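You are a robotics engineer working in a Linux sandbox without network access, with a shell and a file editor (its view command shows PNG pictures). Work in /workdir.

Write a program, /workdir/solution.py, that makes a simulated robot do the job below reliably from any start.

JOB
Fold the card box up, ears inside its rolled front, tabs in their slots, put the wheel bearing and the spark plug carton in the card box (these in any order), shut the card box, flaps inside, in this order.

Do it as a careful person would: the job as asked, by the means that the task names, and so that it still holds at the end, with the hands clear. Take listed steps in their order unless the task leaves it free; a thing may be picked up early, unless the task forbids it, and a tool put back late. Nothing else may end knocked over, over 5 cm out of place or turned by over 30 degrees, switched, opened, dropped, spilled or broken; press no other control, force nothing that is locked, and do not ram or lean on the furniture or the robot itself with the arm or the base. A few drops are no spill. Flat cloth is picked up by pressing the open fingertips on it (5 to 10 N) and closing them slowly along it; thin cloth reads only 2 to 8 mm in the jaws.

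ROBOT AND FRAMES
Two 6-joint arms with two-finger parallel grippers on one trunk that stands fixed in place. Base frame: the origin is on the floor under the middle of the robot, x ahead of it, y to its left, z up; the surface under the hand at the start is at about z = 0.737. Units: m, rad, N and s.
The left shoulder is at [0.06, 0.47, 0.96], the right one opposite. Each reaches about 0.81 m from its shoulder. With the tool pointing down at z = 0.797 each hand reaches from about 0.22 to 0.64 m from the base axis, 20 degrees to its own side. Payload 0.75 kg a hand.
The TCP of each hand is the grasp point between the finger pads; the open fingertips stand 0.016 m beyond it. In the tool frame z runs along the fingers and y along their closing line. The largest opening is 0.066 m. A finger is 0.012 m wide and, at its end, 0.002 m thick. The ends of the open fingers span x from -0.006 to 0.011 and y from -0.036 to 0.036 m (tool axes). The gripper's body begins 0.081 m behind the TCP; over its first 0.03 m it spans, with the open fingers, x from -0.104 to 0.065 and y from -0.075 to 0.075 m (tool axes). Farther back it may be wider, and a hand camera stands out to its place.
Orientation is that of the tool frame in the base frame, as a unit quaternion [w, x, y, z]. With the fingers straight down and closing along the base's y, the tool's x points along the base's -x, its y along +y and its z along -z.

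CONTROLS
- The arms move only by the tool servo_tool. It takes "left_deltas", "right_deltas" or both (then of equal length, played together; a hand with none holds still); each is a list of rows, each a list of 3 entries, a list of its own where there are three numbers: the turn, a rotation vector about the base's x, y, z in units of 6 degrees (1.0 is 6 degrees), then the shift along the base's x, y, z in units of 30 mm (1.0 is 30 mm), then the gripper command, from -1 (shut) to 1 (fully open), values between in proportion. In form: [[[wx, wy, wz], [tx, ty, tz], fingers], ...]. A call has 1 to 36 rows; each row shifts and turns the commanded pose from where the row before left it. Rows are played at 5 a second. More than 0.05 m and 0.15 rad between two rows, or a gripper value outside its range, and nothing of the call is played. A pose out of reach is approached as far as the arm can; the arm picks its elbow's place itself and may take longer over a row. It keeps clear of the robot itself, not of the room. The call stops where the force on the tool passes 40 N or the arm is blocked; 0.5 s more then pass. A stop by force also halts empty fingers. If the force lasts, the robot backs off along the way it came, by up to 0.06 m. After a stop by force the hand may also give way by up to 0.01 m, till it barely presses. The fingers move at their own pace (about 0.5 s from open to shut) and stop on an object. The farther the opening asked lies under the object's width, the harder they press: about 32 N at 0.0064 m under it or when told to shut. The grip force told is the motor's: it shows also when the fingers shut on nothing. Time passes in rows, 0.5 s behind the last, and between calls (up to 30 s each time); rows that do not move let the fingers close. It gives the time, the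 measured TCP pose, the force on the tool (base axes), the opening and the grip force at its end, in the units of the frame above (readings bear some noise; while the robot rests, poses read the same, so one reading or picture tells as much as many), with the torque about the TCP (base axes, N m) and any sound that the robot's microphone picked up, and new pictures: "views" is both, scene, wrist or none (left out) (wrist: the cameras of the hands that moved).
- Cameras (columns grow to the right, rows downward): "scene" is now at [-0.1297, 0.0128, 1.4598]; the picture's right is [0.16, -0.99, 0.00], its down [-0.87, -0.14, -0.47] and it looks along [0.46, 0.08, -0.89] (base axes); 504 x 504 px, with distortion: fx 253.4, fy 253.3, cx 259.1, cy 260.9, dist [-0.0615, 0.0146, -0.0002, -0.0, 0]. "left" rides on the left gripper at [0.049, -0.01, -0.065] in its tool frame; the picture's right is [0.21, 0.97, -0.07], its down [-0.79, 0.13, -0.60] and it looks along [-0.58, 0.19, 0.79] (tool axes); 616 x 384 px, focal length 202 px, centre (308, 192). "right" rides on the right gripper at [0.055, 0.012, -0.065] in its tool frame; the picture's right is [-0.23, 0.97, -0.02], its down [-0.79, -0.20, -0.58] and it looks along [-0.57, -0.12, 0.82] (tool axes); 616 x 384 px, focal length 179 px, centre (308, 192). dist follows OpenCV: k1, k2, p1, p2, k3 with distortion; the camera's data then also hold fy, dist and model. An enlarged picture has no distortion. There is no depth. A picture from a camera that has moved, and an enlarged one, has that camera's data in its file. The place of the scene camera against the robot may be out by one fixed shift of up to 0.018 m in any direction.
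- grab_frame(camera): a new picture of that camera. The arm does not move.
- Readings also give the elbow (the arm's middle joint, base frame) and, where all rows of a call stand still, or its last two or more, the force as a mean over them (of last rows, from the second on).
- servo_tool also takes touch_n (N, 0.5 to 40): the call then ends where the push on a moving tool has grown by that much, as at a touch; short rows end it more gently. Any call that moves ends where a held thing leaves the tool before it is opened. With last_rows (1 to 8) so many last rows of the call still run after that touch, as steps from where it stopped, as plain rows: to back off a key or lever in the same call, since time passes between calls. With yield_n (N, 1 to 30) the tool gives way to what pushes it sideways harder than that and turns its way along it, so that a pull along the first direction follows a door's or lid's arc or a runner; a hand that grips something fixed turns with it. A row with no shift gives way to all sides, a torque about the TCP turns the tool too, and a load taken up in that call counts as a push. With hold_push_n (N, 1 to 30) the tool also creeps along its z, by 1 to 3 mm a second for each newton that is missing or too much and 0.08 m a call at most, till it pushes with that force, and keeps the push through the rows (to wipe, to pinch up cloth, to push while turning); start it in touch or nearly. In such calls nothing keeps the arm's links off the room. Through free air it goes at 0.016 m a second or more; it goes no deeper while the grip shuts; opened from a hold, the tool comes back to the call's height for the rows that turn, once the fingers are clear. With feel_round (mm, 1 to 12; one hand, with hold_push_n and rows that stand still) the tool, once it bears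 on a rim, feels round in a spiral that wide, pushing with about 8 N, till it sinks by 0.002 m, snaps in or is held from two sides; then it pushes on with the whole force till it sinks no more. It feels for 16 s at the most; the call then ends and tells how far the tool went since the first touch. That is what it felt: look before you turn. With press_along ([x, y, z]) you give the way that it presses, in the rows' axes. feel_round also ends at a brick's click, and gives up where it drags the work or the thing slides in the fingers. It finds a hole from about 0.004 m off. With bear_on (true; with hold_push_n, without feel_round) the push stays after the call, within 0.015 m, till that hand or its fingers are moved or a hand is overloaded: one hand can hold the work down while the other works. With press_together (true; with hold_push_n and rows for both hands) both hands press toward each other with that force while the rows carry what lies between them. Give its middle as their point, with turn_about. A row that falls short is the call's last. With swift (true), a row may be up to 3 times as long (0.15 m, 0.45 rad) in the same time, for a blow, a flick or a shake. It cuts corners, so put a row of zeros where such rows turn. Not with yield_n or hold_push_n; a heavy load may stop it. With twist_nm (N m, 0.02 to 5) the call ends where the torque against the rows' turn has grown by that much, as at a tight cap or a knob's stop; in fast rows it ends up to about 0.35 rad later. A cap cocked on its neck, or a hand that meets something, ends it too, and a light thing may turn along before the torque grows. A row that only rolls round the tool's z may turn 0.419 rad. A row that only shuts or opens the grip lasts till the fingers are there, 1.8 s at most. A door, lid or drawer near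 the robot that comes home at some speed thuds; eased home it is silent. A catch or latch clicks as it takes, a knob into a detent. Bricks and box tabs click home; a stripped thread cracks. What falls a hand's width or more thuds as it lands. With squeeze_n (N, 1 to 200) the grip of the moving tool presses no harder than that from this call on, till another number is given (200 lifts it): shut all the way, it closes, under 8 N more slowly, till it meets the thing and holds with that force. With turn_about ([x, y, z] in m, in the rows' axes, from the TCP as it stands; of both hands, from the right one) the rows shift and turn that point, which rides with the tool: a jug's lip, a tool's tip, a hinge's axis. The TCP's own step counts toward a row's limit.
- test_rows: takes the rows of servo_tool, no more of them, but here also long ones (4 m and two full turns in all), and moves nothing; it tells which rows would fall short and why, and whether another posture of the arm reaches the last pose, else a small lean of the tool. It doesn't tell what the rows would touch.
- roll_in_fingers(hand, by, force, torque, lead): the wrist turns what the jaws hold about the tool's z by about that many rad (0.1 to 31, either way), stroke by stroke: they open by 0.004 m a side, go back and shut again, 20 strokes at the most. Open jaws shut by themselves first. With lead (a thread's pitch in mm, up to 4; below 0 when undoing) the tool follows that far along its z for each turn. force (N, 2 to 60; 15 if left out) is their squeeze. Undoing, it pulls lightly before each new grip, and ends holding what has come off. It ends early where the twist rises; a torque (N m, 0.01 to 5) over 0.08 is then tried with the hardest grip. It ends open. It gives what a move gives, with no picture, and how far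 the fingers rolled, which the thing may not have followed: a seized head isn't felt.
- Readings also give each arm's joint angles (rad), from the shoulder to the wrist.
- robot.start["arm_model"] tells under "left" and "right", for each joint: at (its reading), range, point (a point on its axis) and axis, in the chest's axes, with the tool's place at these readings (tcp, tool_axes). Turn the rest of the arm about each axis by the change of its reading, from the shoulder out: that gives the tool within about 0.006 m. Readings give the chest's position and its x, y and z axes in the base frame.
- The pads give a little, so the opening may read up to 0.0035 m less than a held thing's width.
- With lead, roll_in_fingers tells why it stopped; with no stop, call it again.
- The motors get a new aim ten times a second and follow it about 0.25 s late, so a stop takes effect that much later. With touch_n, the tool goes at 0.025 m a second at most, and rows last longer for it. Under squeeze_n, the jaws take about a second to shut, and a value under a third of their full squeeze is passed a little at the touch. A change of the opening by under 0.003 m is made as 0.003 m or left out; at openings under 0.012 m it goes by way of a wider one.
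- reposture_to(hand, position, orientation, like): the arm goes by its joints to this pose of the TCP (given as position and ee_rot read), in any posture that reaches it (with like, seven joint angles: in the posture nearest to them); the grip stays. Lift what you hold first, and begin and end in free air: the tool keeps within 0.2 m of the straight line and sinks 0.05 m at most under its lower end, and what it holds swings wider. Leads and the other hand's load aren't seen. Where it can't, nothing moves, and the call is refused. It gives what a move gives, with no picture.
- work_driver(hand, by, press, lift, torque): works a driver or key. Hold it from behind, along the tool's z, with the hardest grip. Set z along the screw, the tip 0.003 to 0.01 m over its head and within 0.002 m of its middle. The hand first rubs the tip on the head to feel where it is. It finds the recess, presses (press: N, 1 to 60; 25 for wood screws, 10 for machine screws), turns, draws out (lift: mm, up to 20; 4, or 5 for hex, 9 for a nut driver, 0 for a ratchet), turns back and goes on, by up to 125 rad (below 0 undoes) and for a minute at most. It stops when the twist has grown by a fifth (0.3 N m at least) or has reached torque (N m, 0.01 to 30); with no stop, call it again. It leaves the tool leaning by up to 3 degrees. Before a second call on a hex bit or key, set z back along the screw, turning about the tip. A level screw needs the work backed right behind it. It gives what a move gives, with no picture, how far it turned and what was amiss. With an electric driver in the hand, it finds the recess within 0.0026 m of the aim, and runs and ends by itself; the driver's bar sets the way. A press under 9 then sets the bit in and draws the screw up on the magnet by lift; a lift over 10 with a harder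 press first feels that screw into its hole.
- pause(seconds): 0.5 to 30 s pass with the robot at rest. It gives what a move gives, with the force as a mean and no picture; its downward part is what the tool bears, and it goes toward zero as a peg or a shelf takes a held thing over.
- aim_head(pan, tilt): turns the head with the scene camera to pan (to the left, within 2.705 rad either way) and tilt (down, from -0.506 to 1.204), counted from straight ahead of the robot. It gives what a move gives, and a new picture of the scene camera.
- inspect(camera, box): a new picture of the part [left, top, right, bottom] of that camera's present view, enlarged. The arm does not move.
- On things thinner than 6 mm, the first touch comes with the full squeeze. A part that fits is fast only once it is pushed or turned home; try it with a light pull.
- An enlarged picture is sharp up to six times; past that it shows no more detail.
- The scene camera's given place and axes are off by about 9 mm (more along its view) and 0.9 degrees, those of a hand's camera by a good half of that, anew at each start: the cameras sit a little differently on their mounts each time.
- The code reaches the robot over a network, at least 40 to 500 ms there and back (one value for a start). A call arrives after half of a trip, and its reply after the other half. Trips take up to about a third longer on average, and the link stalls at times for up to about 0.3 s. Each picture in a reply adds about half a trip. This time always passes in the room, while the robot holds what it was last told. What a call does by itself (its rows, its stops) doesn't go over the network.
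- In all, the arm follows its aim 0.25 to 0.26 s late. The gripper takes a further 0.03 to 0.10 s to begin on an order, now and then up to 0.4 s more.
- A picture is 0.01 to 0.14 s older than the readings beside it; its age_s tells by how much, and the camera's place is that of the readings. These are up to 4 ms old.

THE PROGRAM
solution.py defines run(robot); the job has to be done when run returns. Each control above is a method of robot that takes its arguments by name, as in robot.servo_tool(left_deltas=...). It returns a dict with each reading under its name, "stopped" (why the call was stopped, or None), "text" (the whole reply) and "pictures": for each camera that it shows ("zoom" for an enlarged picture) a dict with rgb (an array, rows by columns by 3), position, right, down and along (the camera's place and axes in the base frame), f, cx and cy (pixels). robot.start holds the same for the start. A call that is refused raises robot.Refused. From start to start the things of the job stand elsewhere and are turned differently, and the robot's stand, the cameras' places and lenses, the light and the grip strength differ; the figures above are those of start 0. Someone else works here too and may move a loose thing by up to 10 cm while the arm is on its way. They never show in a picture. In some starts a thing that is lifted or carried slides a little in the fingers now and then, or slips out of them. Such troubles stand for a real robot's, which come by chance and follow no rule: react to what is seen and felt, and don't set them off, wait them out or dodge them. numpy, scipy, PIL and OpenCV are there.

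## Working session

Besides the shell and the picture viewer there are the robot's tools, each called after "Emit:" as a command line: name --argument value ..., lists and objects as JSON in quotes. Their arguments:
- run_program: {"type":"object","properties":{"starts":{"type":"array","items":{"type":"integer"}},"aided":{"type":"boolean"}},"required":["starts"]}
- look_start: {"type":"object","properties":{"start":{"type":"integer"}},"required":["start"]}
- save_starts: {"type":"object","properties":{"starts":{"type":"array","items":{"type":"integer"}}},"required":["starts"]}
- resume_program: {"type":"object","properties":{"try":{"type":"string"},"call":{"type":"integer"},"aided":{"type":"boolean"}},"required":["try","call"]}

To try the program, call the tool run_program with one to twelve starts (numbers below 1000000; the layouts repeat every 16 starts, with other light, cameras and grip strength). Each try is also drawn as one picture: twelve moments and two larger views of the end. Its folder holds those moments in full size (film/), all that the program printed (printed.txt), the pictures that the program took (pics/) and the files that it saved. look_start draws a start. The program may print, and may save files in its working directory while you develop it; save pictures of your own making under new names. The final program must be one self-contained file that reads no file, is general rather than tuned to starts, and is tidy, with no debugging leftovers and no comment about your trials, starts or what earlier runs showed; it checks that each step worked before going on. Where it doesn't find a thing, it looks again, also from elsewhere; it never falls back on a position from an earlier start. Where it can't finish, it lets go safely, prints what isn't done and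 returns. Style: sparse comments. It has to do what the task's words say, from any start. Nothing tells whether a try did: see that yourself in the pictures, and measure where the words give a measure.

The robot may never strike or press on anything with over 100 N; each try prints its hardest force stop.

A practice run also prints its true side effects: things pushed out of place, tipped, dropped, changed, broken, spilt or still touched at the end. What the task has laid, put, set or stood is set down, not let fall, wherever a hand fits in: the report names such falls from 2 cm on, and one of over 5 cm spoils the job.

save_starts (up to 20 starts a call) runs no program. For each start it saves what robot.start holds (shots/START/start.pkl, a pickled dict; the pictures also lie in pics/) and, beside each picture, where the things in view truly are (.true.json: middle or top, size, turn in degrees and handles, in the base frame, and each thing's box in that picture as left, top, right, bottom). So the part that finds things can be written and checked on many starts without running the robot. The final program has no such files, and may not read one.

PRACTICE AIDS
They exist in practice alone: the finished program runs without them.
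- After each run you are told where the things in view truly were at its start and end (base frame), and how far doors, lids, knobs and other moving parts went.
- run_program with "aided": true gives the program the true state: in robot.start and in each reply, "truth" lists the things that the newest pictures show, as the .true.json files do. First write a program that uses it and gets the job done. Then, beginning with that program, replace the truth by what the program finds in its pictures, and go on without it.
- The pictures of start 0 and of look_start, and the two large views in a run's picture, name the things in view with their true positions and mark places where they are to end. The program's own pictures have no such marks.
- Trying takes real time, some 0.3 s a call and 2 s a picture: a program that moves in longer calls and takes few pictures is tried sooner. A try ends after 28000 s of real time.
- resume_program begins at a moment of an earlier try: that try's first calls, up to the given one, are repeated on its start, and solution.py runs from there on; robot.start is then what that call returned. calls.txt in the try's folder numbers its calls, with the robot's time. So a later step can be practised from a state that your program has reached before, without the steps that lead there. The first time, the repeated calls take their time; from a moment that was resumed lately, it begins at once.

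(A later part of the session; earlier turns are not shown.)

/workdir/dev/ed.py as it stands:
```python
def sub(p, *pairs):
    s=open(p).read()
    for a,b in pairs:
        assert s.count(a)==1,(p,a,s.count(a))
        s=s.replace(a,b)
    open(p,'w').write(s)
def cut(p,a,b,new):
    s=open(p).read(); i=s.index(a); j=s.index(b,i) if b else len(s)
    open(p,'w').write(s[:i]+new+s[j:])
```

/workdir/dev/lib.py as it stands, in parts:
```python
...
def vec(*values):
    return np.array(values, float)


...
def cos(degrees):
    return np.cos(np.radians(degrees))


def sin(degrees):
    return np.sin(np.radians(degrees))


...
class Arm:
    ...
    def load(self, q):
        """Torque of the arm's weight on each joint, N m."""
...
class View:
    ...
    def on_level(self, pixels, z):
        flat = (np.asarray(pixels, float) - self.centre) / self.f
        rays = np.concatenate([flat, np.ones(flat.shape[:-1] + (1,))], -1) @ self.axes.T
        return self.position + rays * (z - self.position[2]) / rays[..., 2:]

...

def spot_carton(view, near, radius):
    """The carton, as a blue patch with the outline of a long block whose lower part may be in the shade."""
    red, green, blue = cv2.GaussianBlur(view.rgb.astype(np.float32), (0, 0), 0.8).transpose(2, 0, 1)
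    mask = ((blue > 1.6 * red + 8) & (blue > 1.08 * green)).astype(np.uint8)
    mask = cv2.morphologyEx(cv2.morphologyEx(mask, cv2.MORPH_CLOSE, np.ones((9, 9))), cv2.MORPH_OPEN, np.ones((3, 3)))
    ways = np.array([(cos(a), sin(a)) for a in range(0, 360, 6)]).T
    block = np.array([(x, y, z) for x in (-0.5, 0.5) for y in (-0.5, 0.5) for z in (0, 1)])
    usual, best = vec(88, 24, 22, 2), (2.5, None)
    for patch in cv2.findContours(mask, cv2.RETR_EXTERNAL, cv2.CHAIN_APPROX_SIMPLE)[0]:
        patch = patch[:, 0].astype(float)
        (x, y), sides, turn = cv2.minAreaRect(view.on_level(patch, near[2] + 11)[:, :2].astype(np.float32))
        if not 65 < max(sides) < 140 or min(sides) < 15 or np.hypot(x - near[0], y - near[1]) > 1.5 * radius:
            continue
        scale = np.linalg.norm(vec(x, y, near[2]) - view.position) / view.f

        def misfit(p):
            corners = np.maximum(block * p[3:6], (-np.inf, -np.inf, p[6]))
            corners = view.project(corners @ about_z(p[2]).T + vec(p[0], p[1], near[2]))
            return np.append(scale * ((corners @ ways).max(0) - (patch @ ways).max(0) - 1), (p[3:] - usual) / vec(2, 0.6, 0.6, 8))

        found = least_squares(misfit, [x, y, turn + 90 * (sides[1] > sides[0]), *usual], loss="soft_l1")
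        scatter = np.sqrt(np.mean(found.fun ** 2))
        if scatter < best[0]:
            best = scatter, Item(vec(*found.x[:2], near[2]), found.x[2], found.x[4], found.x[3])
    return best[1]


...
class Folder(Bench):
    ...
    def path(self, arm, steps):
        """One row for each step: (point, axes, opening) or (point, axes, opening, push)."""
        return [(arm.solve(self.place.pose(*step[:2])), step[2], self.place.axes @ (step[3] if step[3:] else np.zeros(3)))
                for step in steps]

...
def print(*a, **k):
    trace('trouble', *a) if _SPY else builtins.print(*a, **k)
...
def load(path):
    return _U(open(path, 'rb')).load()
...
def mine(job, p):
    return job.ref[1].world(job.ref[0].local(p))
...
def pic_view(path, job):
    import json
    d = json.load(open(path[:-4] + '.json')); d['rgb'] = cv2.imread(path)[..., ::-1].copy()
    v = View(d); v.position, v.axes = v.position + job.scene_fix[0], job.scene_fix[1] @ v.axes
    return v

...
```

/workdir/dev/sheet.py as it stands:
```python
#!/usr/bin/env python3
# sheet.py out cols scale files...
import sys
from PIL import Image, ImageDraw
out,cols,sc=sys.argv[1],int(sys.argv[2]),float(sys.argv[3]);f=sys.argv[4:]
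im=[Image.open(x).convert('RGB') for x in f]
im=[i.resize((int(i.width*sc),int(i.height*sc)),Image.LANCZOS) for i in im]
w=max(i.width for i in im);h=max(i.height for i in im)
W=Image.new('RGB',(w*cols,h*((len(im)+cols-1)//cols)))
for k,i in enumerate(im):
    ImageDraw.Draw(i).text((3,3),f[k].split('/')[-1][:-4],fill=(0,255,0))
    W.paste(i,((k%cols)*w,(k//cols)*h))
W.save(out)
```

```bash
cd /workdir && cat src/50_items.py src/60_job.py
```

```text
# ---------------------------------------------------------------- moving the bearing and the carton

SPOTTERS = {"bearing": spot_bearing, "carton": spot_carton}
SQUEEZE = {"bearing": 28, "carton": 7}
PLATE_EDGE = 172.0


class Packer(Folder):
    def __init__(self, robot):
        super().__init__(robot)
        self.items = {}

    def find(self, name):
        """Looks for a thing with the scene camera, first where it was last."""
        level = self.place.origin[2]
        last = [(self.items[name].foot[:2], 130)] if name in self.items else []
        for (x, y), radius in last + [((410, -110), 250), ((400, 170), 270), ((400, -330), 250)]:
            middle = vec(x, y, level)
            item = SPOTTERS[name](self.zoom(middle, radius), middle, radius)
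            if item and self.in_box(item):
                middle = item.foot + CARD * UP
                item = SPOTTERS[name](self.zoom(middle, 100), middle, 40)
            if item:
                judge_item(self, name, item, "scene")
                self.items[name] = item
                return item
        raise Failed(f"the {name} is not in sight")

    def in_box(self, item):
        return bool(np.all(np.abs(self.place.local(item.foot)[:2]) < (80, 68)))

    def strain(self, pose, opening, obstacles):
        """How awkward a pose is for the right arm: 0 if it is well within reach and clear of everything."""
        q = self.right.solve(pose)
        balls = self.right.balls(q, opening)[:-8]
        return sum(max(0, over) for over in (
            q[1] - 62, 36 - q[2], 18 - q[4], q[4] - 115, abs(q[5]) - 160, PLATE_EDGE + 15 - np.min(balls[:, 0] - balls[:, 3]),
            np.max(balls[:, 3] - obstacles.query(balls[:, :3])[0])))

    def plan_grasp(self, name, target):
        """How awkward it is to move a thing to the target, and the tool axes for taking it and for setting it down."""
        item = self.items[name]
        obstacles = cKDTree(np.vstack([box_points(self.place, self.angles) - (0, 0, CARD)]
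                                      + [other.rim() for other in self.items.values() if other is not item]))

        def best(foot, turns, lean, tilt):
            return min((sum(self.strain((foot + height * UP, tool(turn, lean) @ about_x(tilt)), min(item.width + 20, FULL_OPENING), obstacles)
                            for height in (5, 30, 60)) + abs(turn - 65) / 300, turn) for turn in turns)

        turns = range(-15, 151, 15) if item.length == item.width else None
        plans = []
        for lean, tilt in [(lean, tilt) for lean in (0, 8, 16, 24, 30) for tilt in (0, -8, 8, -16, 16)]:
            (a, first), (b, last) = (best(thing.foot, turns or [(thing.heading + 45) % 180 - 45], lean, tilt)
                                     for thing in (item, target))
            plans.append((a + b + abs(lean - 8) / 30 + abs(tilt) / 5, first, last, lean, tilt))
        cost, first, last, lean, tilt = min(plans)
        trace("grasp", first, last, lean, tilt, cost)
        return cost, tool(first, lean) @ about_x(tilt), tool(last, lean) @ about_x(tilt)

    def pick(self, name, axes):
        arm, item = self.right, self.items[name]
        self.rise(arm, 110)
        self.swing(arm, (item.foot + 85 * UP, axes), opening=FULL_OPENING)
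        reply = self.move(arm, (item.foot + 55 * UP, axes), speed=12, rest=2, views="wrist")
        view = self.hand_view(arm, reply)
        keep("item_" + name, view, self.place, item)
        close = SPOTTERS[name](view, item.foot, 110) or item
        judge_item(self, name, close, "hand")
        if np.linalg.norm(close.foot - item.foot) > 12 or abs(sin(close.heading - item.heading)) > 0.2:
            raise Failed(f"the {name} has moved")
        opening = min(item.width + 20, FULL_OPENING)
        self.move(arm, (close.foot + 32 * UP, axes), speed=8, opening=opening, rest=1)
        self.move(arm, (close.foot + (5 + abs(axes[2, 1]) * opening / 2) * UP, axes), speed=6, rest=2)
        self.grip(arm, 0, squeeze_n=SQUEEZE[name])
        trace("gripped", name, arm.width, item.width)
        if abs(arm.width - item.width) > 8:
            raise Failed(f"the {name} is not in the jaws")
        arm.carrying = True
        return arm.pose[0][2] - close.foot[2]

    def carry(self, name, target):
        """Moves a thing close above the bench, rising only where a wall or the other thing is in the way."""
        arm, item = self.right, self.items[name]
        _, axes, there = self.plan_grasp(name, target)
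        grip = self.pick(name, axes)
        obstacles = np.vstack([box_points(self.place, self.angles)] + [other.rim() for other in self.items.values() if other is not item])
        obstacles = obstacles[obstacles[:, 2] < self.place.origin[2] + 55]
        start, end = (arm.goal[0], axes), (target.foot + grip * UP, there)
        poses = [blend(start, end, s) for s in np.linspace(0, 1, int(np.linalg.norm(end[0] - start[0]) / 15) + 3)]
        path = [start]
        for a, b in zip(poses, poses[1:]):
            near = np.linalg.norm((obstacles - b[0])[:, :2], axis=1) < item.length / 2 + 35
            height = obstacles[near, 2].max(initial=item.foot[2] - 8) + grip + 22
            path += [(vec(*point[:2], height), turn) for point, turn in ((a, b) if abs(height - path[-1][0][2]) > 5 else (b,))]
        try:
            self.move(arm, *path, (end[0] + 14 * UP, there), speed=14)
        except Failed:
            if not arm.carrying:
                raise
            self.rise(arm)
            self.move(arm, (start[0] + 80 * UP, axes), (start[0] + 14 * UP, axes), speed=14)
            end = start
        finally:
            self.items[name] = item.moved(vec(*arm.pose[0][:2], item.foot[2]), target.heading)
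        self.move(arm, (end[0] - UP, end[1]), speed=4, rest=2)

    def bring(self, name, aim):
        """Moves a thing as long as aim, which is told where it lies, gives a target for it."""
        arm = self.right
        for _ in range(8):
            target = aim(name, self.find(name))
            if target is None:
                return
            try:
                self.carry(name, target)
            except Failed as trouble:
                print(f"Moving the {name} again: {trouble}.")
            arm.carrying = False
            self.grip(arm, min(target.width + 14, FULL_OPENING), squeeze_n=200)
            self.retire(arm)
            self.regain()
        raise Failed(f"the {name} could not be moved")


# ---------------------------------------------------------------- the job

# Where the box is within easy reach of both hands, for the work on its front and on its lid.
FRONT_WORK, LID_WORK = (392, 74, -4), (390, -12, 0)
SEATS = {"bearing": (-22, 0), "carton": (40, 4)}
ROLLED = {"front": 89.5, "top": 81.0, "inner": 98.5, ("side", 1): 90.0, ("side", -1): 90.0,
          ("front ear", 1): 89.6, ("front ear", -1): 89.6}
SHUT = {"back": 88.0, "lid": 92.0, "flap": 87.0}


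class Job(Packer):
    rolled = False

    def work_place(self, x, y, yaw):
        return Place((x, y, self.place.origin[2]), yaw)

    def expect(self, angles):
        self.angles.update(angles)
        self.loose.update(angles)

    def take_front(self):
        if not self.right.carrying:
            self.take(self.right, self.lengthways(self.right, 0, 16), vec(0, -68.5, 14))

    def settle(self, tolerance=16):
        """Brings the box back to the work place if it is not there."""
        target = self.work_place(*(LID_WORK if self.rolled else FRONT_WORK))
        for _ in range(6):
            if self.place.off(target) < tolerance:
                return
            if self.angles["side", 1] < 60:
                self.drag(target)
            else:
                arm = self.right if self.rolled else self.left
                self.free_hands()
                if self.rolled:
                    self.take_front()
                else:
                    self.take(arm, self.sideways(arm, 1, 0, 15), vec(83, 30, 20))
                self.shift(arm, target)
                self.let_go(arm)
            self.regain()
        raise Failed("the box does not stay within reach")

    def bend(self, name, least, move, *arms, choices=None):
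        """Repeats a move until a crease keeps the least angle; the arms stand by while that is measured."""
        completed = 0
        for _ in range(5):
            before = self.angles[name]
            if before >= least:
                return
            try:
                self.settle()
                move(completed)
                self.stand_by(*arms)
                completed += 1
            except Failed as trouble:
                print(f"Bending a crease again: {trouble}.")
                self.free_hands()
            self.regain(choices or [{name: angle} for angle in np.arange(before - 4, least + 35, 4)])
            trace("bent", NICK[name], round(self.angles[name]))
        if self.angles[name] < least:
            raise Failed("a crease does not stay bent")

    def clear_spot(self, name, item):
        """A free spot within easy reach for a thing, or None if it may stay where it is."""
        work, level = self.work_place(*FRONT_WORK), self.place.origin[2]
        lane = [(x, y, 0) for x in (-35, 0, 35) for y in range(-250, -170, 10)]
        swept = [box_points(self.place, self.angles)] if self.rolled else \
            [place.world(RIM) for place in self.place.toward(work, 10)] + [work.world(lane)]
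        taken = cKDTree(np.vstack(swept + [other.rim() for other in self.items.values() if other is not item])[:, :2])

        def fits(thing, room, reach):
            return taken.query(thing.rim()[:, :2])[0].min() > room and not self.in_box(thing) \
                and np.linalg.norm((thing.foot - self.right.shoulder)[:2]) < reach

        if not self.rolled and fits(item, 14, 750):
            return None
        xs, ys = np.arange(200, 640, 2.0), np.arange(-340, 0, 2.0)
        top = cv2.GaussianBlur(self.zoom(vec(410, -170, level), 260).from_above(xs, ys, level).astype(np.float32), (0, 0), 1.5)
        clutter = np.maximum(np.hypot(*np.gradient(top, axis=(0, 1))).max(2) - 2, 0)

        def cost(thing):
            area = np.vstack([thing.foot + (thing.rim() - thing.foot) * s for s in (0.4, 0.8, 1.1, 1.4, 1.7)])
            return map_coordinates(clutter, ((area[:, :2] - (xs[0], ys[0])) / 2).T, order=1, mode="nearest").mean() \
                + np.linalg.norm(thing.foot - item.foot) / 150

        spots = [item.moved(vec(x, y, level), 15) for x in range(290, 560, 10) for y in range(-230, -90, 10)]
        spots = [spot for spot in spots if fits(spot, 24, 570)]
        if not spots:
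            raise Failed(f"there is no room for the {name}")
        return min(spots, key=cost)

    def find_blank(self):
        for arm in self.arms:
            self.reposture(arm, self.parking(arm))
        for pan in (0.15, 0.35, -0.05):
            self.aim_head(pan)
            self.place = spot_blank(self.zoom(vec(400, 100, NOMINAL_BENCH), 400), NOMINAL_BENCH)
            if self.place and self.survey(SURVEY[::2]):
                return
        raise Failed("the flat box is not in sight")

    def make_room(self):
        for name in SPOTTERS:
            self.find(name)
        for name in SPOTTERS:
            self.bring(name, self.clear_spot)

    def prepare(self):
        self.find_blank()
        learn_offset(self)
        self.make_room()

    def position(self):
        for _ in range(3):
            self.settle(6)
            for arm in self.arms:
                self.retire(arm)
            if self.survey(SURVEY):
                learn_offset(self)
                return self.stand_by(*self.arms)
            self.regain()
        raise Failed("the hand cameras do not agree on the box")

    def sides(self):
        left, right = self.arms

        def tip(again):
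            self.hold(right, -95, -20, 0)
            self.take(left, self.sideways(left, 1, 0, 15), vec(84, 30, 24))
            self.tip(left, vec(-81.5, 0, 1.5), -32 * Y)
            self.let_go(left)

        def fold(again):
            self.hold(right, -30 * side, -50, 40)
            self.fold(left, self.sideways(left, side, 10, 6 + 6 * side), ("side", side), 40 * Y, 48.2, 149 + 2 * again, 8)
            self.expect({("side", side): 88, ("front ear", side): -15, ("back ear", side): -15})

        for side, loosen in ((1, lambda again: self.pry()), (-1, tip)):
            self.bend(("side", side), 7, loosen, left, right)
            self.bend(("side", side), 80, fold, left, right)

    def front_ears(self):
        left, right = self.arms

        def fold(again):
            self.hold(left, 29 * side, 50, 60, slide=12 * side)
            self.fold_ear(right, side, 151 + 2 * again, 7)
            self.expect({("front ear", side): 90})

        for side in (1, -1):
            self.bend(("front ear", side), 80, fold, right, left)

    def front(self):
        left, right = self.arms

        def tip(again):
            self.hold(right, 0, -131, 0)
            self.take(left, self.sideways(left, 1, 0, 38), vec(-84, 35, 26))
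            self.tip(left, vec(0, -115, 1.5), 52 * X)
            self.let_go(left)
            self.expect({"front": 1, "top": 10, "inner": 5})

        def fold(again):
            self.hold(left, 25, 45, 50)
            self.fold(right, self.lengthways(right, 20), "front", 0, 99, 88, 0)
            self.expect({"front": 38})

        self.bend("top", 6, tip, right, left)
        self.bend("front", 28, fold, right)
        self.roll_front()
        self.seat_tabs()
        self.stand_by(right, left)
        self.angles.update(ROLLED)
        self.loose -= set(ROLLED)
        self.regain([{name: ROLLED[name] * share for name in ("front", "top", "inner")} for share in np.linspace(0.4, 1, 7)])
        if self.clicks < 2 or self.angles["front"] < 80:
            raise Failed("the tabs are not in their slots")
        self.angles.update(ROLLED)
        self.loose -= set(ROLLED)
        self.rolled = True

    def back_ears(self):
        def fold(again):
            if not self.right.carrying:
                self.take_front()
                self.press(self.right, (0, 0, -12))
                self.look()
            self.fold_ear(self.left, side, 157 + 2 * again, 7)
            self.expect({("back ear", side): 93})

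        for side in (-1, 1):
            self.bend(("back ear", side), 83, fold, self.left)
        self.press(self.right, (0, 0, 0))

    def lid_flaps(self):
        left, right = self.arms

        def tip_wing(again):
            self.take_front()
            self.hold(left, side * 90, 200, 0, force=18)
            self.tip(right, vec(side * 81, 0, 1), side * 33 * Y)
            self.let_go(right)

        def tip_flap(again):
            self.hold(left, 0, 266, 0)
            self.take(right, self.sideways(right, 1, 0, 40), vec(-81.5, -22, 26))
            self.tip(right, vec(0, 245, 1.5), -34 * X)
            self.let_go(right)

        def hold_lid():
            if not right.push.any():
                self.hold(right, 0, 140, 60, lean=39, skew=9, force=18)

        def fold_wing(again):
            axes = self.sideways(left, side, 10, 8 + 6 * side) @ about_z(180)
            hold_lid()
            self.hover(left, axes, (90 * side, 250))
            self.fold(left, axes, ("wing", side), 214 * Y, 40.3, 162 + 2 * again, 7)
            self.hover(left, axes, (40 * side, 300))
            self.expect({("wing", side): 94})

        def fold_flap(again):
            hold_lid()
            self.fold(left, self.lengthways(left, 15), "flap", 0, 39.7, 103 + 5 * again, 2)
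            self.expect({"flap": 58})

        for side in (-1, 1):
            self.bend(("wing", side), 9, tip_wing, left)
        self.bend("flap", 9, tip_flap, left, right)
        for side in (-1, 1):
            self.bend(("wing", side), 85, fold_wing)
        self.bend("flap", 47, fold_flap, left)
        self.stand_by(right)

    def lid_up(self):
        right = self.right

        def hold_wall():
            if not right.carrying:
                self.take(right, self.sideways(right, 1, 0, 42), vec(-81.5, -22, 28))
                self.press(right, (0, 0, -10))
                self.look()

        def lift(again):
            hold_wall()
            self.lift_lid()
            self.expect({"back": 13, "lid": 0})

        def push(again):
            hold_wall()
            self.push_lid_up()
            self.let_go(right)
            self.expect({"back": 46, "lid": 15})

        self.regain()
        self.bend("back", 8, lift)
        self.bend("back", 35, push, right)

    def seat(self, name, item):
        """Where a thing is to go next on its way into the box, or None once it lies there."""
        seat = item.moved(self.place.world((*SEATS[name], CARD)), 90 + self.place.yaw)
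        rim = self.place.local(item.rim())
        if np.all((rim[:, :2] > (-68, -52)) & (rim[:, :2] < (14 if name == "bearing" else 68, 64))):
            return None
        if self.in_box(item) or self.plan_grasp(name, seat)[0] < 8:
            return seat
        return self.clear_spot(name, item)

    def pack(self):
        self.settle(30)
        self.retire(self.right)
        self.regain()
        for name in SEATS:
            self.find(name)
        for name in (*SEATS, "bearing"):
            self.bring(name, self.seat)

    def shut(self):
        def close(again):
            self.lower_lid()
            self.expect({"back": 90, "lid": 61})
            self.look()
            for angle in (105, 110, 116):
                self.tuck_flap(angle)
                self.expect(SHUT)
                self.look([SHUT] + [{"back": 88, "lid": lid, "flap": 54} for lid in (70, 74, 78, 82)])
                trace("note tucked", angle, round(self.angles["lid"]), round(self.angles["flap"]))
                if self.angles["flap"] > 75:
                    break
            self.leave_lid()

        ajar = [{"back": back, "lid": lid, "flap": 62} for back in range(40, 91, 10) for lid in range(10, 81, 7)]
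        self.bend("lid", 86, close, *self.arms, choices=[SHUT] + ajar)
```

```bash
cd /workdir && cat exp/f1.py; cat dev/build.py; cat s; ls dev exp; ls runs/055_start10 | head -40; ls runs/055_start10/pics | tail -12
```

```text
def main(robot, job):
    if 'DRY' in globals():
        job.__class__=Job;job.place=job.work_place(*FRONT_WORK);job.clicks=0;job.angles=dict(FLAT);job.loose=set()
        def look(s,c=(),r=0):
            for n in (c[0] if c else ()): s.angles[n]=max(s.angles[n],12)
            s.clicks=2
        Job.look=look
        for a in job.arms:a.push=np.zeros(3);a.adrift=a.carrying=False
        return stages(robot,job,ALL[17:].replace('pack',''))
    done=RESUME and RESUME.split('ck_')[1][:-4]
    if job: job.clicks=0
    stages(robot,job,' '.join(ALL.split()[ALL.split().index(done)+1:]) if done else ALL)
#!/usr/bin/env python3
# build.py experiment.py [run[:start] checkpoint]
import sys,glob,os,re
src=''.join(open(f).read() for f in sorted(glob.glob('/workdir/src/*.py')))+open('/workdir/dev/harness.py').read()
open('/workdir/dev/lib.py','w').write(src+'\nRESUME=None\n')
if len(sys.argv)>1:
    res=[]
    for run,tag in zip(sys.argv[2::2],sys.argv[3::2]):
        r,_,s=run.partition(':')
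        for d in sorted(glob.glob('/workdir/runs/%03d_start%s'%(int(r),s or '*'))):
            m=re.search(r'\[(\d+)\] CHECKPOINT %s\n'%tag,open(d+'/trace.txt').read())
            if m: res.append(d+'/ck_%s.pkl'%tag);print('resume',os.path.basename(d),m.group(1))
    open('/workdir/solution.py','w').write(src+'\nRESUME=%r\n'%res+open(sys.argv[1]).read())
    compile(open('/workdir/solution.py').read(),'solution.py','exec')
#!/usr/bin/env python3
# s [run]: one short summary for each start
import sys,glob,re,time,os
runs=sorted(glob.glob('/workdir/runs/*'))
n=int(sys.argv[1]) if sys.argv[1:] else int(os.path.basename(runs[-1])[:3])
for d in sorted(glob.glob('/workdir/runs/%03d_start*'%n)):
    o=[]
    for l in open(d+'/trace.txt'):
        c,_,l=l.rstrip().partition(' ');l=re.sub(r'[][(),]','',l)
        if l.startswith('bent'): o.append('='.join(l.split()[1:]))
        elif l.startswith(('trouble','EXC','TEXT','SEEN','note')): o.append(c+re.sub(r' +',' ',l.replace('; the commanded pose is now the measured one',''))[:200]+';')
        elif l.startswith('gripped'): o.append('grip'+c)
    print('==',os.path.basename(d),time.strftime('%d_%H:%M'),' '.join(o))
dev:
a1.py
a2.py
a3.py
a4.py
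a5.py
a6.py
a7.py
b1.py
b2.py
build.py
c1.py
c2.py
c3.py
c4.py
c5.py
c6.py
calls.py
dry.py
ed.py
forces.py
harness.py
kin0.py
lib.py
rect0.py
sheet.py
top.py

exp:
e1.py
e10.py
e11.py
e12.py
e2.py
e3.py
e4.py
e5.py
e6.py
e7.py
e8.py
e9.py
f1.py
f2.py
g1.py
g2.py
calls.txt
ck_back_ears.pkl
ck_front.pkl
ck_front_ears.pkl
ck_lid_flaps.pkl
ck_lid_up.pkl
ck_position.pkl
ck_prepare.pkl
ck_sides.pkl
film
film.png
k024_item_bearing.pkl
k033_look.pkl
k038_item_carton.pkl
k047_look.pkl
k061_look.pkl
k074_look.pkl
k102_look.pkl
k106_look.pkl
k122_look.pkl
k124_look.pkl
k128_look.pkl
k147_look.pkl
k149_look.pkl
k153_look.pkl
k171_look.pkl
k173_look.pkl
k177_look.pkl
k195_look.pkl
k197_look.pkl
k201_look.pkl
k217_look.pkl
k219_look.pkl
k223_look.pkl
k239_look.pkl
k241_look.pkl
k245_look.pkl
k263_look.pkl
k265_look.pkl
k269_look.pkl
561_right.json
561_right.png
570_zoom.json
570_zoom.png
571_zoom.json
571_zoom.png
572_zoom.json
572_zoom.png
573_zoom.json
573_zoom.png
574_zoom.json
574_zoom.png
```

```bash
cd /workdir && cat dev/harness.py; cat dev/ed.py; tail -15 runs/055_start10/calls.txt | cut -c1-200; ./t 55 10 495 520
```

```text
# ================================================================ development harness
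import pickle, traceback, sys, types
np.set_printoptions(suppress=True, precision=1, linewidth=220)
_TR = []
def trace(*a):
    s = ' '.join('%.2f' % x if isinstance(x, (float, np.floating)) else ' '.join(str(x).split()) for x in a)
    if _SPY:
        with open('trace.txt', 'a') as f: f.write('[%d] %s\n' % (_SPY[0].n, s))
    else: builtins.print(s)
_SPY = []
import builtins
def print(*a, **k):
    trace('trouble', *a) if _SPY else builtins.print(*a, **k)
SHORT = {'left side':'nS','right side':'fS','left front ear':'nFE','right front ear':'fFE','left back ear':'nBE','right back ear':'fBE','front wall':'FW','wall top':'WT','inner wall':'IW','back wall':'BW','lid':'LID','left lid wing':'nW','right lid wing':'fW','lid flap':'FL'}
class Spy:
    def __init__(self, robot, n):
        self.r, self.n, self.start, self.Refused, self.log, self.last = robot, n, robot.start, robot.Refused, [], robot.start
        self.known = set()
    def __getattr__(self, name):
        f = getattr(self.r, name)
        def call(**kw):
            self.n += 1
            r = f(**kw)
            if name in ('inspect', 'grab_frame') and 'truth' in r and getattr(self, 'still', False):
                r['truth'] = list({x['name']: x for x in (self.last.get('truth') or []) + r['truth']}.values())
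            self.last, self.still = r, name in ('inspect', 'grab_frame')
            self.log.append((self.n, name, kw, {k: v for k, v in r.items() if k != 'pictures'}))
            extra = [l for l in r['text'].splitlines() if not l.startswith(('clock', 'left_', 'right_', 'chest', 'head pan', 'left joints', 'right joints', 'taken', 'stops so far')) and 'of its own' not in l]
            if extra: trace('TEXT', extra)
            return r
        return call
def truth(tag=''):
    t = _SPY[0].last.get('truth')
    if not t: return
    T = {x['name']: x for x in t}
    b = T.get('card box')
    trace('TRUE', tag, 't=%s' % _SPY[0].last.get('clock'), b and (np.round(np.array(b['centre']) * 1000).astype(int).tolist(), b['yaw'], b['tilt']), ' '.join('%s=%d' % (s, round(T['card box ' + k]['now'])) for k, s in SHORT.items() if 'card box ' + k in T and abs(T['card box ' + k]['now']) > 1.6), '?' + ','.join(s for k, s in SHORT.items() if 'card box ' + k not in T))
def where(job, arm, tag=''):
    trace('AT', tag, arm.side[0], job.place.local(arm.pose[0]), 'err', (arm.pose[0] - arm.goal[0]) @ job.place.axes, 'w %.1f' % arm.width)
class _P(pickle.Pickler):
    def persistent_id(self, o):
        if isinstance(o, Spy): return 'robot'
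        if isinstance(o, type) and globals().get(o.__name__) is o and o is not Rotation: return 'class ' + o.__name__
class _U(pickle.Unpickler):
    def persistent_load(self, i):
        return (_SPY[0] if _SPY else None) if i == 'robot' else globals()[i[6:]]
def checkpoint(job, tag):
    with open('ck_%s.pkl' % tag, 'wb') as f: _P(f).dump((_SPY[0].n, job))
    trace('CHECKPOINT', tag)
def keep(tag, *things):
    with open('k%03d_%s.pkl' % (_SPY[0].n, tag), 'wb') as f: _P(f).dump((things, _SPY[0].last.get('truth')))
def load(path):
    return _U(open(path, 'rb')).load()
def run(robot):
    global RESUME
    spy = Spy(robot, 0); _SPY.append(spy)
    try:
        job = None
        if RESUME and robot.start['clock'] > 0:
            def off(p):
                r = load(p)[1].reply
                return sum(np.abs(np.subtract(r[k], robot.start[k])).sum() for k in ('left_position', 'right_position', 'left_ee_rot', 'right_ee_rot')) + 1e-4 * abs(r['clock'] - robot.start['clock'])
            RESUME = min(RESUME, key=off)
            spy.n, job = load(RESUME)
        else: RESUME = None
        main(spy, job)
    except Exception:
        trace('EXC', [(f.name, f.lineno) for f in traceback.extract_tb(sys.exc_info()[2])][1:], repr(sys.exc_info()[1])[:200])
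    truth('end')
    pickle.dump(spy.log, open('log.pkl', 'wb'))
def balls(arm, q, opening):
    _, elbow, wrist, tcp, R = arm.links(q)
    B = []
    for s in (1, -1):
        for z, r, x, y in ((11, 4, 3, 1), (0, 6, 2, 3), (-15, 9, 1, 6), (-32, 12, 0, 10), (-52, 16, 0, 14)):
            B.append((x, s * (y + opening / 2), z, r))
    for y in (-58, -30, 0, 30, 58): B.append((0, y, -94, 23))
    B += [(-10, 0, -130, 30), (-45, 0, -112, 24), (-82, 0, -105, 27), (52, 12 * arm.sign, -65, 14), (0, 0, -165, 30), (0, 0, -200, 32)]
    B = np.array(B, float); B[:, :3] = B[:, :3] @ R.T + tcp
    return np.vstack([B] + [[*(wrist + (elbow - wrist) * t), 28] for t in (.12, .25, .38, .5)])
def gap(A, B):
    d = np.linalg.norm(A[:, None, :3] - B[None, :, :3], axis=-1) - A[:, None, 3] - B[None, :, 3]
    i, j = np.unravel_index(d.argmin(), d.shape)
    return round(float(d.min())), int(i), int(j)
def room(A, z):
    plate = np.hypot(np.maximum(A[:, 0] - 172, 0), np.maximum(np.abs(A[:, 2] - 820) - 14, 0)) - A[:, 3]
    return 'table %d plate %d xmax %d' % ((A[10:, 2] - A[10:, 3]).min() - z, plate.min(), (A[:, 0] + A[:, 3]).max())
def check(job, L=None, R=None, wl=0, wr=0, tag=''):
    out = [tag]; S = []
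    for arm, pose, w in ((job.left, L, wl), (job.right, R, wr)):
        if pose is None: continue
        q = arm.solve(job.place.pose(*pose)); S.append(balls(arm, q, w))
        out += [arm.side[0], 'ok ' if arm.reaches(job.place.pose(*pose)) else 'BAD', q.round().astype(int).tolist(), room(S[-1], job.place.origin[2]), '|']
    if len(S) == 2: out += ['gap', gap(*S)]
    print(*out)
def snap(job, tag='', at=(0, 20, 30), r=190):
    v = job.zoom(job.place.world(at), r); truth(tag); return v
def true_place():
    T = {x['name']: x for x in _SPY[0].last['truth']}
    M = [((0, 0), T['card box']['centre'])] if 'card box' in T else []
    for k, p in (('left side', (-81.5, 0)), ('right side', (81.5, 0)), ('front wall', (0, -71.5)), ('back wall', (0, 71.5))):
        if 'card box ' + k in T: M.append((p, T['card box ' + k]['pivot']))
    if 'card box lid' in T and abs(T.get('card box back wall', {'now': 9})['now']) < 3: M.append(((0, 120.5), T['card box lid']['pivot']))
    a = np.array([m[0] for m in M], float); b = 1000 * np.array([m[1] for m in M])
    za, zb = (a - a.mean(0)) @ (1, 1j), (b[:, :2] - b[:, :2].mean(0)) @ (1, 1j)
    yaw = np.degrees(np.angle(np.sum(zb * za.conj())))
    return Place(b.mean(0) - about_z(yaw) @ vec(*a.mean(0), 1.5), yaw)
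def cheat(job, off=(-1.4, 3.6, 0), dyaw=0.5):
    if 'DRY' in globals(): return
    job.note(job.robot.grab_frame(camera='scene')) if False else job.robot.grab_frame(camera='scene')
    p = true_place(); assert len(_SPY[0].last['truth']) > 8; o = p.origin + off; o[2] = job.place.origin[2]
    trace('cheat', job.place.local(o), p.yaw + dyaw - job.place.yaw); job.place = Place(o, p.yaw + dyaw)
def true_pose():
    T = {x['name']: x for x in _SPY[0].last.get('truth') or []}
    n = sum('card box ' + k in T for k in ('left side', 'right side', 'front wall', 'back wall')) + ('card box' in T)
    if n >= 3: return true_place()
    if 'card box' in T: return Place(1000 * np.array(T['card box']['centre']) - (0, 0, 1.5), T['card box']['yaw'])
def learn_offset(job):
    if 'DRY' in globals() or 'truth' not in _SPY[0].last: return
    job.zoom(job.place.world((0, 0, 0)), 130)
    p = true_pose(); job.ref = p, job.place
    trace('offset', job.place.origin - p.origin, job.place.yaw - p.yaw)
def mine(job, p):
    return job.ref[1].world(job.ref[0].local(p))
def judge(job, views, place, angles, choices, share):
    p = true_pose(); A = true_angles(_SPY[0].last.get('truth')); truth('look'); sought = list(choices[0]) if choices else []
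    new = p and hasattr(job, 'ref') and Place(mine(job, p.origin), p.yaw + job.ref[1].yaw - job.ref[0].yaw)
    keep('look', views, (job.place, job.angles), choices, set(job.loose), new)
    e = new and np.append(new.local(place.origin)[:2], place.yaw - new.yaw)
    bad = ' '.join('%s%+d' % (NICK[k], round(angles[k] - a)) for k, a in A.items() if abs(angles[k] - a) > (4.5 if k in sought else 8))
    if not A: bad = ' '.join('%s=%d' % (NICK[k], angles[k]) for k in sought)
    if bad or share < .48 or (new and np.abs(e * (1, 1, 2)).max() > 2.6): trace('  SEEN %.2f' % share, e, bad)
def judge_item(job, name, item, tag):
    t = {x['name']: x for x in _SPY[0].last.get('truth') or []}.get({'bearing': 'wheel bearing', 'carton': 'spark plug carton'}[name])
    trace('item', name, tag, item and item.foot[:2], item and t and (item.foot - mine(job, 1000 * np.array(t['centre'])))[:2])
def stages(robot, job, names):
    if job is None: job = Job(robot)
    job.__class__ = Job
    for n in names.split():
        getattr(job, n)(); checkpoint(job, n)
ALL = 'prepare position sides front_ears front back_ears lid_flaps lid_up pack shut'
KEY = {'nS':('side',-1),'fS':('side',1),'nFE':('front ear',-1),'fFE':('front ear',1),'nBE':('back ear',-1),'fBE':('back ear',1),'FW':'front','WT':'top','IW':'inner','BW':'back','LID':'lid','nW':('wing',-1),'fW':('wing',1),'FL':'flap'}
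NICK = {v: k for k, v in KEY.items()}
def true_angles(t):
    return {KEY[SHORT[x['name'][9:]]]: x['now'] for x in t or [] if x['name'][9:] in SHORT}
def overlay(v, place, angles):
    im = cv2.resize(v.rgb, None, fx=2, fy=2)
    n, p, px, nr, good = match_edges(v, place, angles, 2)
    F = list(panel_frames(place, angles).values())
    for i, q, g in zip(n, p, good):
        u = 2 * v.project(F[i][0] @ q + F[i][1]) + .5
        cv2.circle(im, tuple(np.round(u).astype(int).tolist()), 1, (0, 255, 0) if g else (255, 0, 255), -1)
    return im
def pic_view(path, job):
    import json
    d = json.load(open(path[:-4] + '.json')); d['rgb'] = cv2.imread(path)[..., ::-1].copy()
    v = View(d); v.position, v.axes = v.position + job.scene_fix[0], job.scene_fix[1] @ v.axes
    return v
def sub(p, *pairs):
    s=open(p).read()
    for a,b in pairs:
        assert s.count(a)==1,(p,a,s.count(a))
        s=s.replace(a,b)
    open(p,'w').write(s)
def cut(p,a,b,new):
    s=open(p).read(); i=s.index(a); j=s.index(b,i) if b else len(s)
    open(p,'w').write(s[:i]+new+s[j:])
504 1072.0 s servo_tool
505 1073.6 s servo_tool
506 1075.1 s servo_tool
507 1077.2 s servo_tool
508 1079.7 s servo_tool
509 1085.6 s servo_tool
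510 1087.4 s servo_tool
511 1088.8 s servo_tool
512 1090.5 s servo_tool
513 1093.7 s servo_tool
514 1093.8 s inspect
515 1094.3 s inspect
516 1094.5 s inspect
517 1094.6 s inspect
518 1094.8 s inspect
== 055_start10 04_18:46
500 SEEN 0.62 1.7 0.2 0.6 nBE+14
502 item bearing scene 369.5 -9.3 -0.7 -0.9
503 item carton scene  468.5 -210.2 0.9 0.1
503 grasp 13.77 88.76 8 0 0.25
503 grasp 13.77 88.76 8 0 0.25
505 item carton hand  468.3 -210.  0.8 0.3
508 gripped carton 25.20 23.75
514 SEEN 0.62 2. 0.2 0.7 nBE+14
518 EXC 'main' 1844 'stages' 1812 'pack' 1653 'bring' 1362 'find' 1278 Failed'the carton is not in sight'
518 end
```

```bash
cd /workdir && python3 dev/sheet.py v/a.png 3 1 runs/055_start10/pics/57[0-4]_zoom.png
```

```text
(no output)
```

View /workdir/v/a.png

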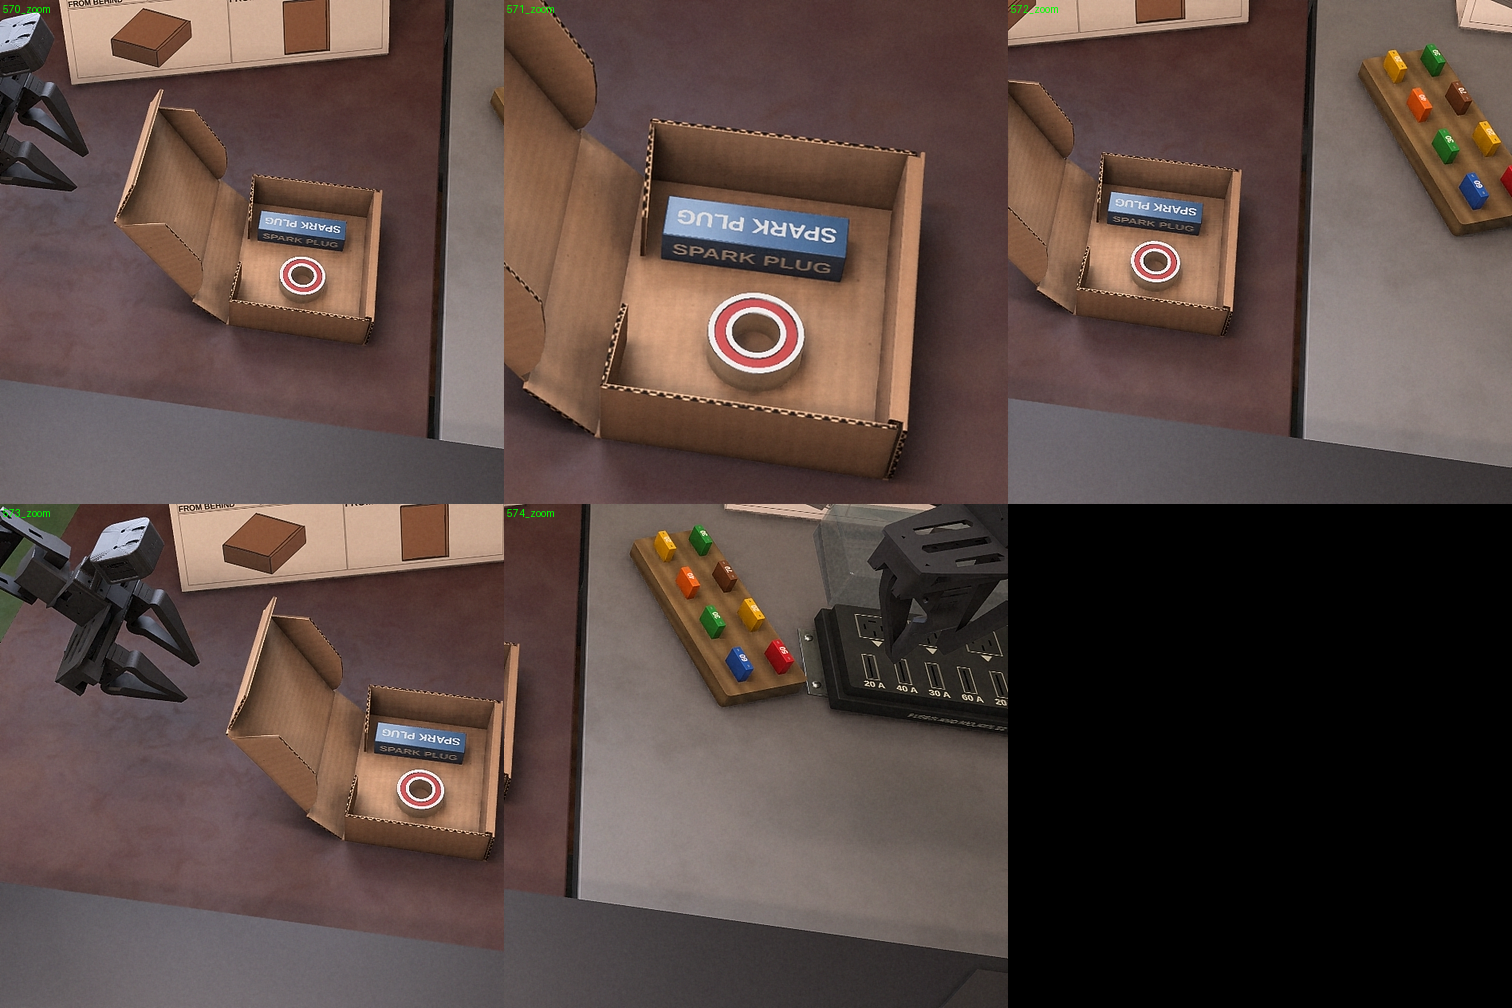

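```bash
cd /workdir && cat > dev/d1.py <<'E'
import sys; sys.path.insert(0,'dev')
from lib import *
job=load('runs/055_start10/ck_lid_up.pkl')[1]
v=pic_view('runs/055_start10/pics/571_zoom.png',job)
red, green, blue = cv2.GaussianBlur(v.rgb.astype(np.float32), (0, 0), 0.8).transpose(2, 0, 1)
ims=[v.rgb]
for a,b,c in ((1.6,8,1.08),(1.3,6,1.08),(1.15,6,1.05)):
    m=((blue>a*red+b)&(blue>c*green)).astype(np.uint8)
    ims.append(np.dstack([m*255]*3))
cv2.imwrite('v/a.png',np.hstack([i[150:330,130:380] for i in ims])[...,::-1].repeat(2,0).repeat(2,1))
for p in ((215,170),(208,250),(212,300),(235,260),(225,340),(262,200),(268,280)): print(p,v.rgb[p])
E
python3 dev/d1.py; ls shots | head -50; grep -l spot_carton dev/*.py
```

```text
(215, 170) [157 174 205]
(208, 250) [111 131 167]
(212, 300) [100  88  89]
(235, 260) [ 93 120 154]
(225, 340) [ 67  96 129]
(262, 200) [33 33 38]
(268, 280) [47 36 37]
0
1
10
11
12
13
14
15
2
3
4
5
6
7
8
9
dev/lib.py
```

View /workdir/v/a.png

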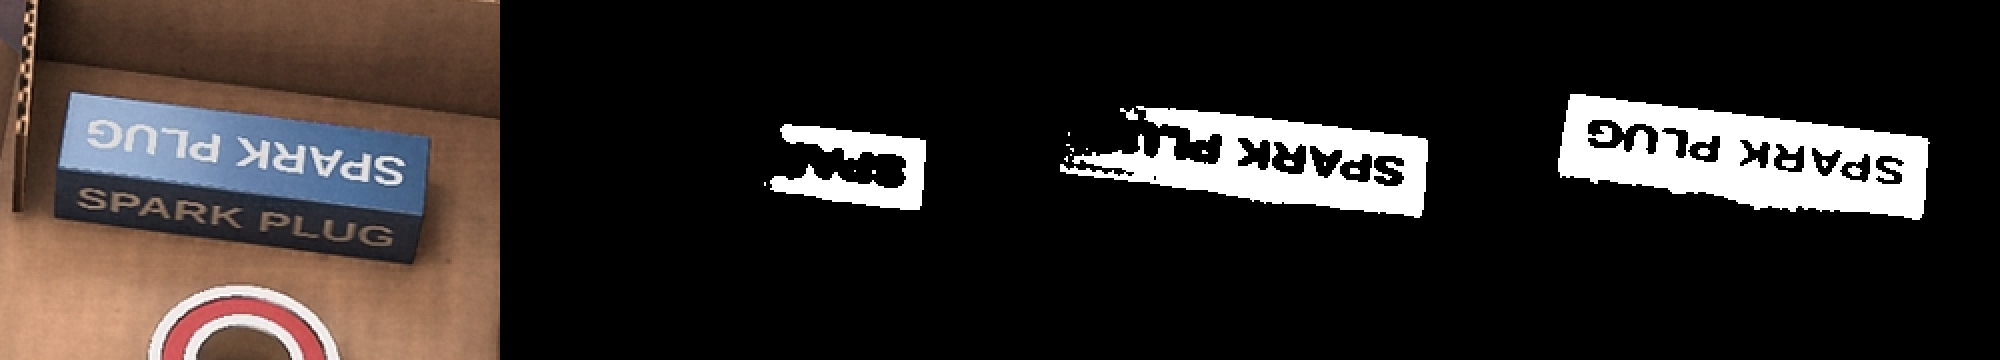

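```bash
cd /workdir && cp -r src src_v055 && python3 - <<'E'
import sys; sys.path.insert(0,'dev')
from ed import *
cut('src/24_model.py','def spot_carton','        patch = patch[:, 0].astype(float)','''def blue_patches(view):
    """Outlines of the blue parts of a picture, from deep blue to blue that is pale with sheen."""
    red, green, blue = cv2.GaussianBlur(view.rgb.astype(np.float32), (0, 0), 0.8).transpose(2, 0, 1)
    for depth in (2.1, 1.6, 1.35, 1.15, 0.9):
        mask = ((blue > depth * (red + 5)) & (blue > min(depth, 1.08) * green)).astype(np.uint8)
        mask = cv2.morphologyEx(cv2.morphologyEx(mask, cv2.MORPH_CLOSE, np.ones((9, 9))), cv2.MORPH_OPEN, np.ones((3, 3)))
        for patch in cv2.findContours(mask, cv2.RETR_EXTERNAL, cv2.CHAIN_APPROX_SIMPLE)[0]:
            yield patch[:, 0].astype(float)


def spot_carton(view, near, radius):
    """The carton, as a blue patch with the outline of a long block whose lower part may be in the shade."""
    ways = np.array([(cos(a), sin(a)) for a in range(0, 360, 6)]).T
    block = np.array([(x, y, z) for x in (-0.5, 0.5) for y in (-0.5, 0.5) for z in (0, 1)])
    usual, best = vec(88, 24, 22, 2), (2.5, None)
    for patch in blue_patches(view):
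''')
sub('src/24_model.py',('        patch = patch[:, 0].astype(float)\n        (x, y)','        (x, y)'))
E
cp dev/lib.py dev/lib_old.py; python3 dev/build.py
cat > dev/d2.py <<'E'
import sys,glob; sys.path.insert(0,'dev')
from lib import *
import lib_old
from multiprocessing import Pool
def one(d):
    out=[]
    cks=sorted(glob.glob(d+'/ck_*.pkl'))
    if not cks: return d,out
    job=load(d+'/ck_position.pkl' if d+'/ck_position.pkl' in cks else cks[0])[1]
    for f in sorted(glob.glob(d+'/k*_item_carton.pkl')+glob.glob(d+'/k*_look.pkl')):
        th,t=load(f)
        T={x['name']:x for x in t or []}.get('spark plug carton')
        hand='item' in f
        v=th[0] if hand else th[0][0]
        z=job.place.origin[2]
        tp=T and mine(job,1000*np.array(T['centre']))
        near=th[2].foot if hand else v.on_level(v.centre,z)
        r=[]
        for fn in (lib_old.spot_carton,spot_carton):
            it=fn(v,near,110 if hand else 270)
            r.append(None if it is None else (it.foot-tp)[:2] if T else 'FP')
        out.append((f.split('/')[-1][:4],hand,T is not None,r))
    return d,out
ds=sorted(glob.glob('runs/04[4-9]_*')+glob.glob('runs/05*'))
for d,out in Pool(6).map(one,ds):
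    if not out: continue
    s=d[5:]
    for h in (0,1):
        for k in (0,1):
            R=[o[3][k] for o in out if o[1]==h]
            E=np.array([r for r in R if isinstance(r,np.ndarray)]).reshape(-1,2)
            s+=' | %s%d n%d fp%d'%('sh'[h],k,len(E),sum(isinstance(r,str) for r in R))+(' m%.1f x%.1f'%(np.linalg.norm(E,axis=1).mean(),np.linalg.norm(E,axis=1).max()) if len(E) else '')
    print(s)
E
nproc; time python3 dev/d2.py
```

```text
2multiprocessing.pool.RemoteTraceback: 
"""
Traceback (most recent call last):
  File "/workdir/dev/d2.py", line 14, in one
    v=th[0] if hand else th[0][0]
                         ~~~~~^^^
TypeError: 'View' object is not subscriptable
"""

The above exception was the direct cause of the following exception:

Traceback (most recent call last):
  File "/workdir/dev/d2.py", line 25, in <module>
    for d,out in Pool(6).map(one,ds):
                 ~~~~~~~~~~~^^^^^^^^
TypeError: 'View' object is not subscriptable

real	0m21.468s
user	0m34.704s
sys	0m3.837s
```

```bash
cd /workdir && sed -i 's/v=th\[0\] if hand else th\[0\]\[0\]/v=th[0] if not isinstance(th[0],list) else th[0][0]/; s/Pool(6)/Pool(2)/; s/runs\/04\[4-9\]_\*/runs\/04*/' dev/d2.py && time python3 dev/d2.py
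```

```text
040_start2 | s0 n2 fp0 m41.9 x42.0 | s1 n2 fp0 m42.5 x42.7 | h0 n0 fp0 | h1 n0 fp0
042_start0 | s0 n0 fp0 | s1 n0 fp0 | h0 n1 fp0 m1.9 x1.9 | h1 n1 fp0 m1.8 x1.8
042_start14 | s0 n0 fp0 | s1 n0 fp0 | h0 n0 fp0 | h1 n1 fp0 m3.3 x3.3
044_start0 | s0 n0 fp0 | s1 n2 fp0 m102.2 x105.7 | h0 n1 fp0 m1.6 x1.6 | h1 n1 fp0 m1.6 x1.6
044_start14 | s0 n0 fp0 | s1 n0 fp0 | h0 n0 fp0 | h1 n1 fp0 m1.3 x1.3
047_start0 | s0 n0 fp0 | s1 n1 fp0 m135.6 x135.6 | h0 n1 fp0 m2.4 x2.4 | h1 n1 fp0 m2.4 x2.4
047_start1 | s0 n0 fp0 | s1 n2 fp0 m488.7 x491.2 | h0 n0 fp0 | h1 n0 fp0
047_start8 | s0 n0 fp0 | s1 n0 fp0 | h0 n0 fp0 | h1 n0 fp0
047_start9 | s0 n0 fp0 | s1 n1 fp0 m572.4 x572.4 | h0 n1 fp0 m1.1 x1.1 | h1 n1 fp0 m1.3 x1.3
048_start11 | s0 n18 fp0 m2.3 x12.4 | s1 n34 fp0 m40.0 x146.5 | h0 n2 fp0 m0.7 x1.4 | h1 n2 fp0 m1.1 x1.7
048_start2 | s0 n1 fp0 m2.5 x2.5 | s1 n3 fp0 m6.2 x9.4 | h0 n0 fp0 | h1 n0 fp0
048_start7 | s0 n1 fp0 m1.7 x1.7 | s1 n2 fp0 m307.1 x613.0 | h0 n2 fp0 m2.9 x4.1 | h1 n2 fp0 m1.3 x1.8
050_start7 | s0 n3 fp0 m1.7 x1.9 | s1 n4 fp0 m110.0 x437.9 | h0 n1 fp0 m1.6 x1.6 | h1 n1 fp0 m1.6 x1.6
051_start2 | s0 n8 fp0 m2.8 x3.5 | s1 n13 fp0 m20.7 x167.9 | h0 n0 fp0 | h1 n0 fp0
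051_start3 | s0 n11 fp0 m4.9 x27.5 | s1 n12 fp0 m41.8 x447.6 | h0 n1 fp0 m0.2 x0.2 | h1 n1 fp0 m0.2 x0.2
051_start4 | s0 n10 fp0 m1.9 x10.9 | s1 n14 fp0 m34.5 x439.3 | h0 n2 fp0 m1.0 x1.6 | h1 n2 fp0 m1.0 x1.6
051_start5 | s0 n9 fp0 m2.1 x5.0 | s1 n11 fp0 m85.4 x469.5 | h0 n1 fp0 m0.6 x0.6 | h1 n1 fp0 m1.2 x1.2
053_start4 | s0 n1 fp0 m1.1 x1.1 | s1 n1 fp0 m0.8 x0.8 | h0 n0 fp0 | h1 n0 fp0
054_start4 | s0 n4 fp0 m8.5 x11.4 | s1 n4 fp0 m1.2 x1.7 | h0 n0 fp0 | h1 n0 fp0
055_start10 | s0 n3 fp0 m2.8 x3.7 | s1 n9 fp0 m35.6 x140.4 | h0 n2 fp0 m0.9 x0.9 | h1 n2 fp0 m1.1 x1.3
055_start12 | s0 n15 fp0 m5.3 x8.2 | s1 n20 fp0 m24.9 x436.8 | h0 n1 fp0 m0.9 x0.9 | h1 n1 fp0 m0.4 x0.4
055_start13 | s0 n13 fp0 m2.4 x3.7 | s1 n18 fp0 m97.8 x448.9 | h0 n0 fp0 | h1 n1 fp0 m1.7 x1.7
055_start14 | s0 n13 fp0 m4.0 x11.8 | s1 n14 fp0 m16.8 x189.9 | h0 n1 fp0 m1.5 x1.5 | h1 n2 fp0 m1.1 x1.6
055_start2 | s0 n14 fp0 m1.1 x1.6 | s1 n16 fp0 m14.2 x166.3 | h0 n1 fp0 m0.8 x0.8 | h1 n1 fp0 m0.3 x0.3
055_start6 | s0 n6 fp0 m4.3 x6.0 | s1 n6 fp0 m3.5 x5.2 | h0 n2 fp0 m3.1 x3.2 | h1 n2 fp0 m2.6 x2.6
real	0m25.449s
user	0m33.773s
sys	0m3.251s
```

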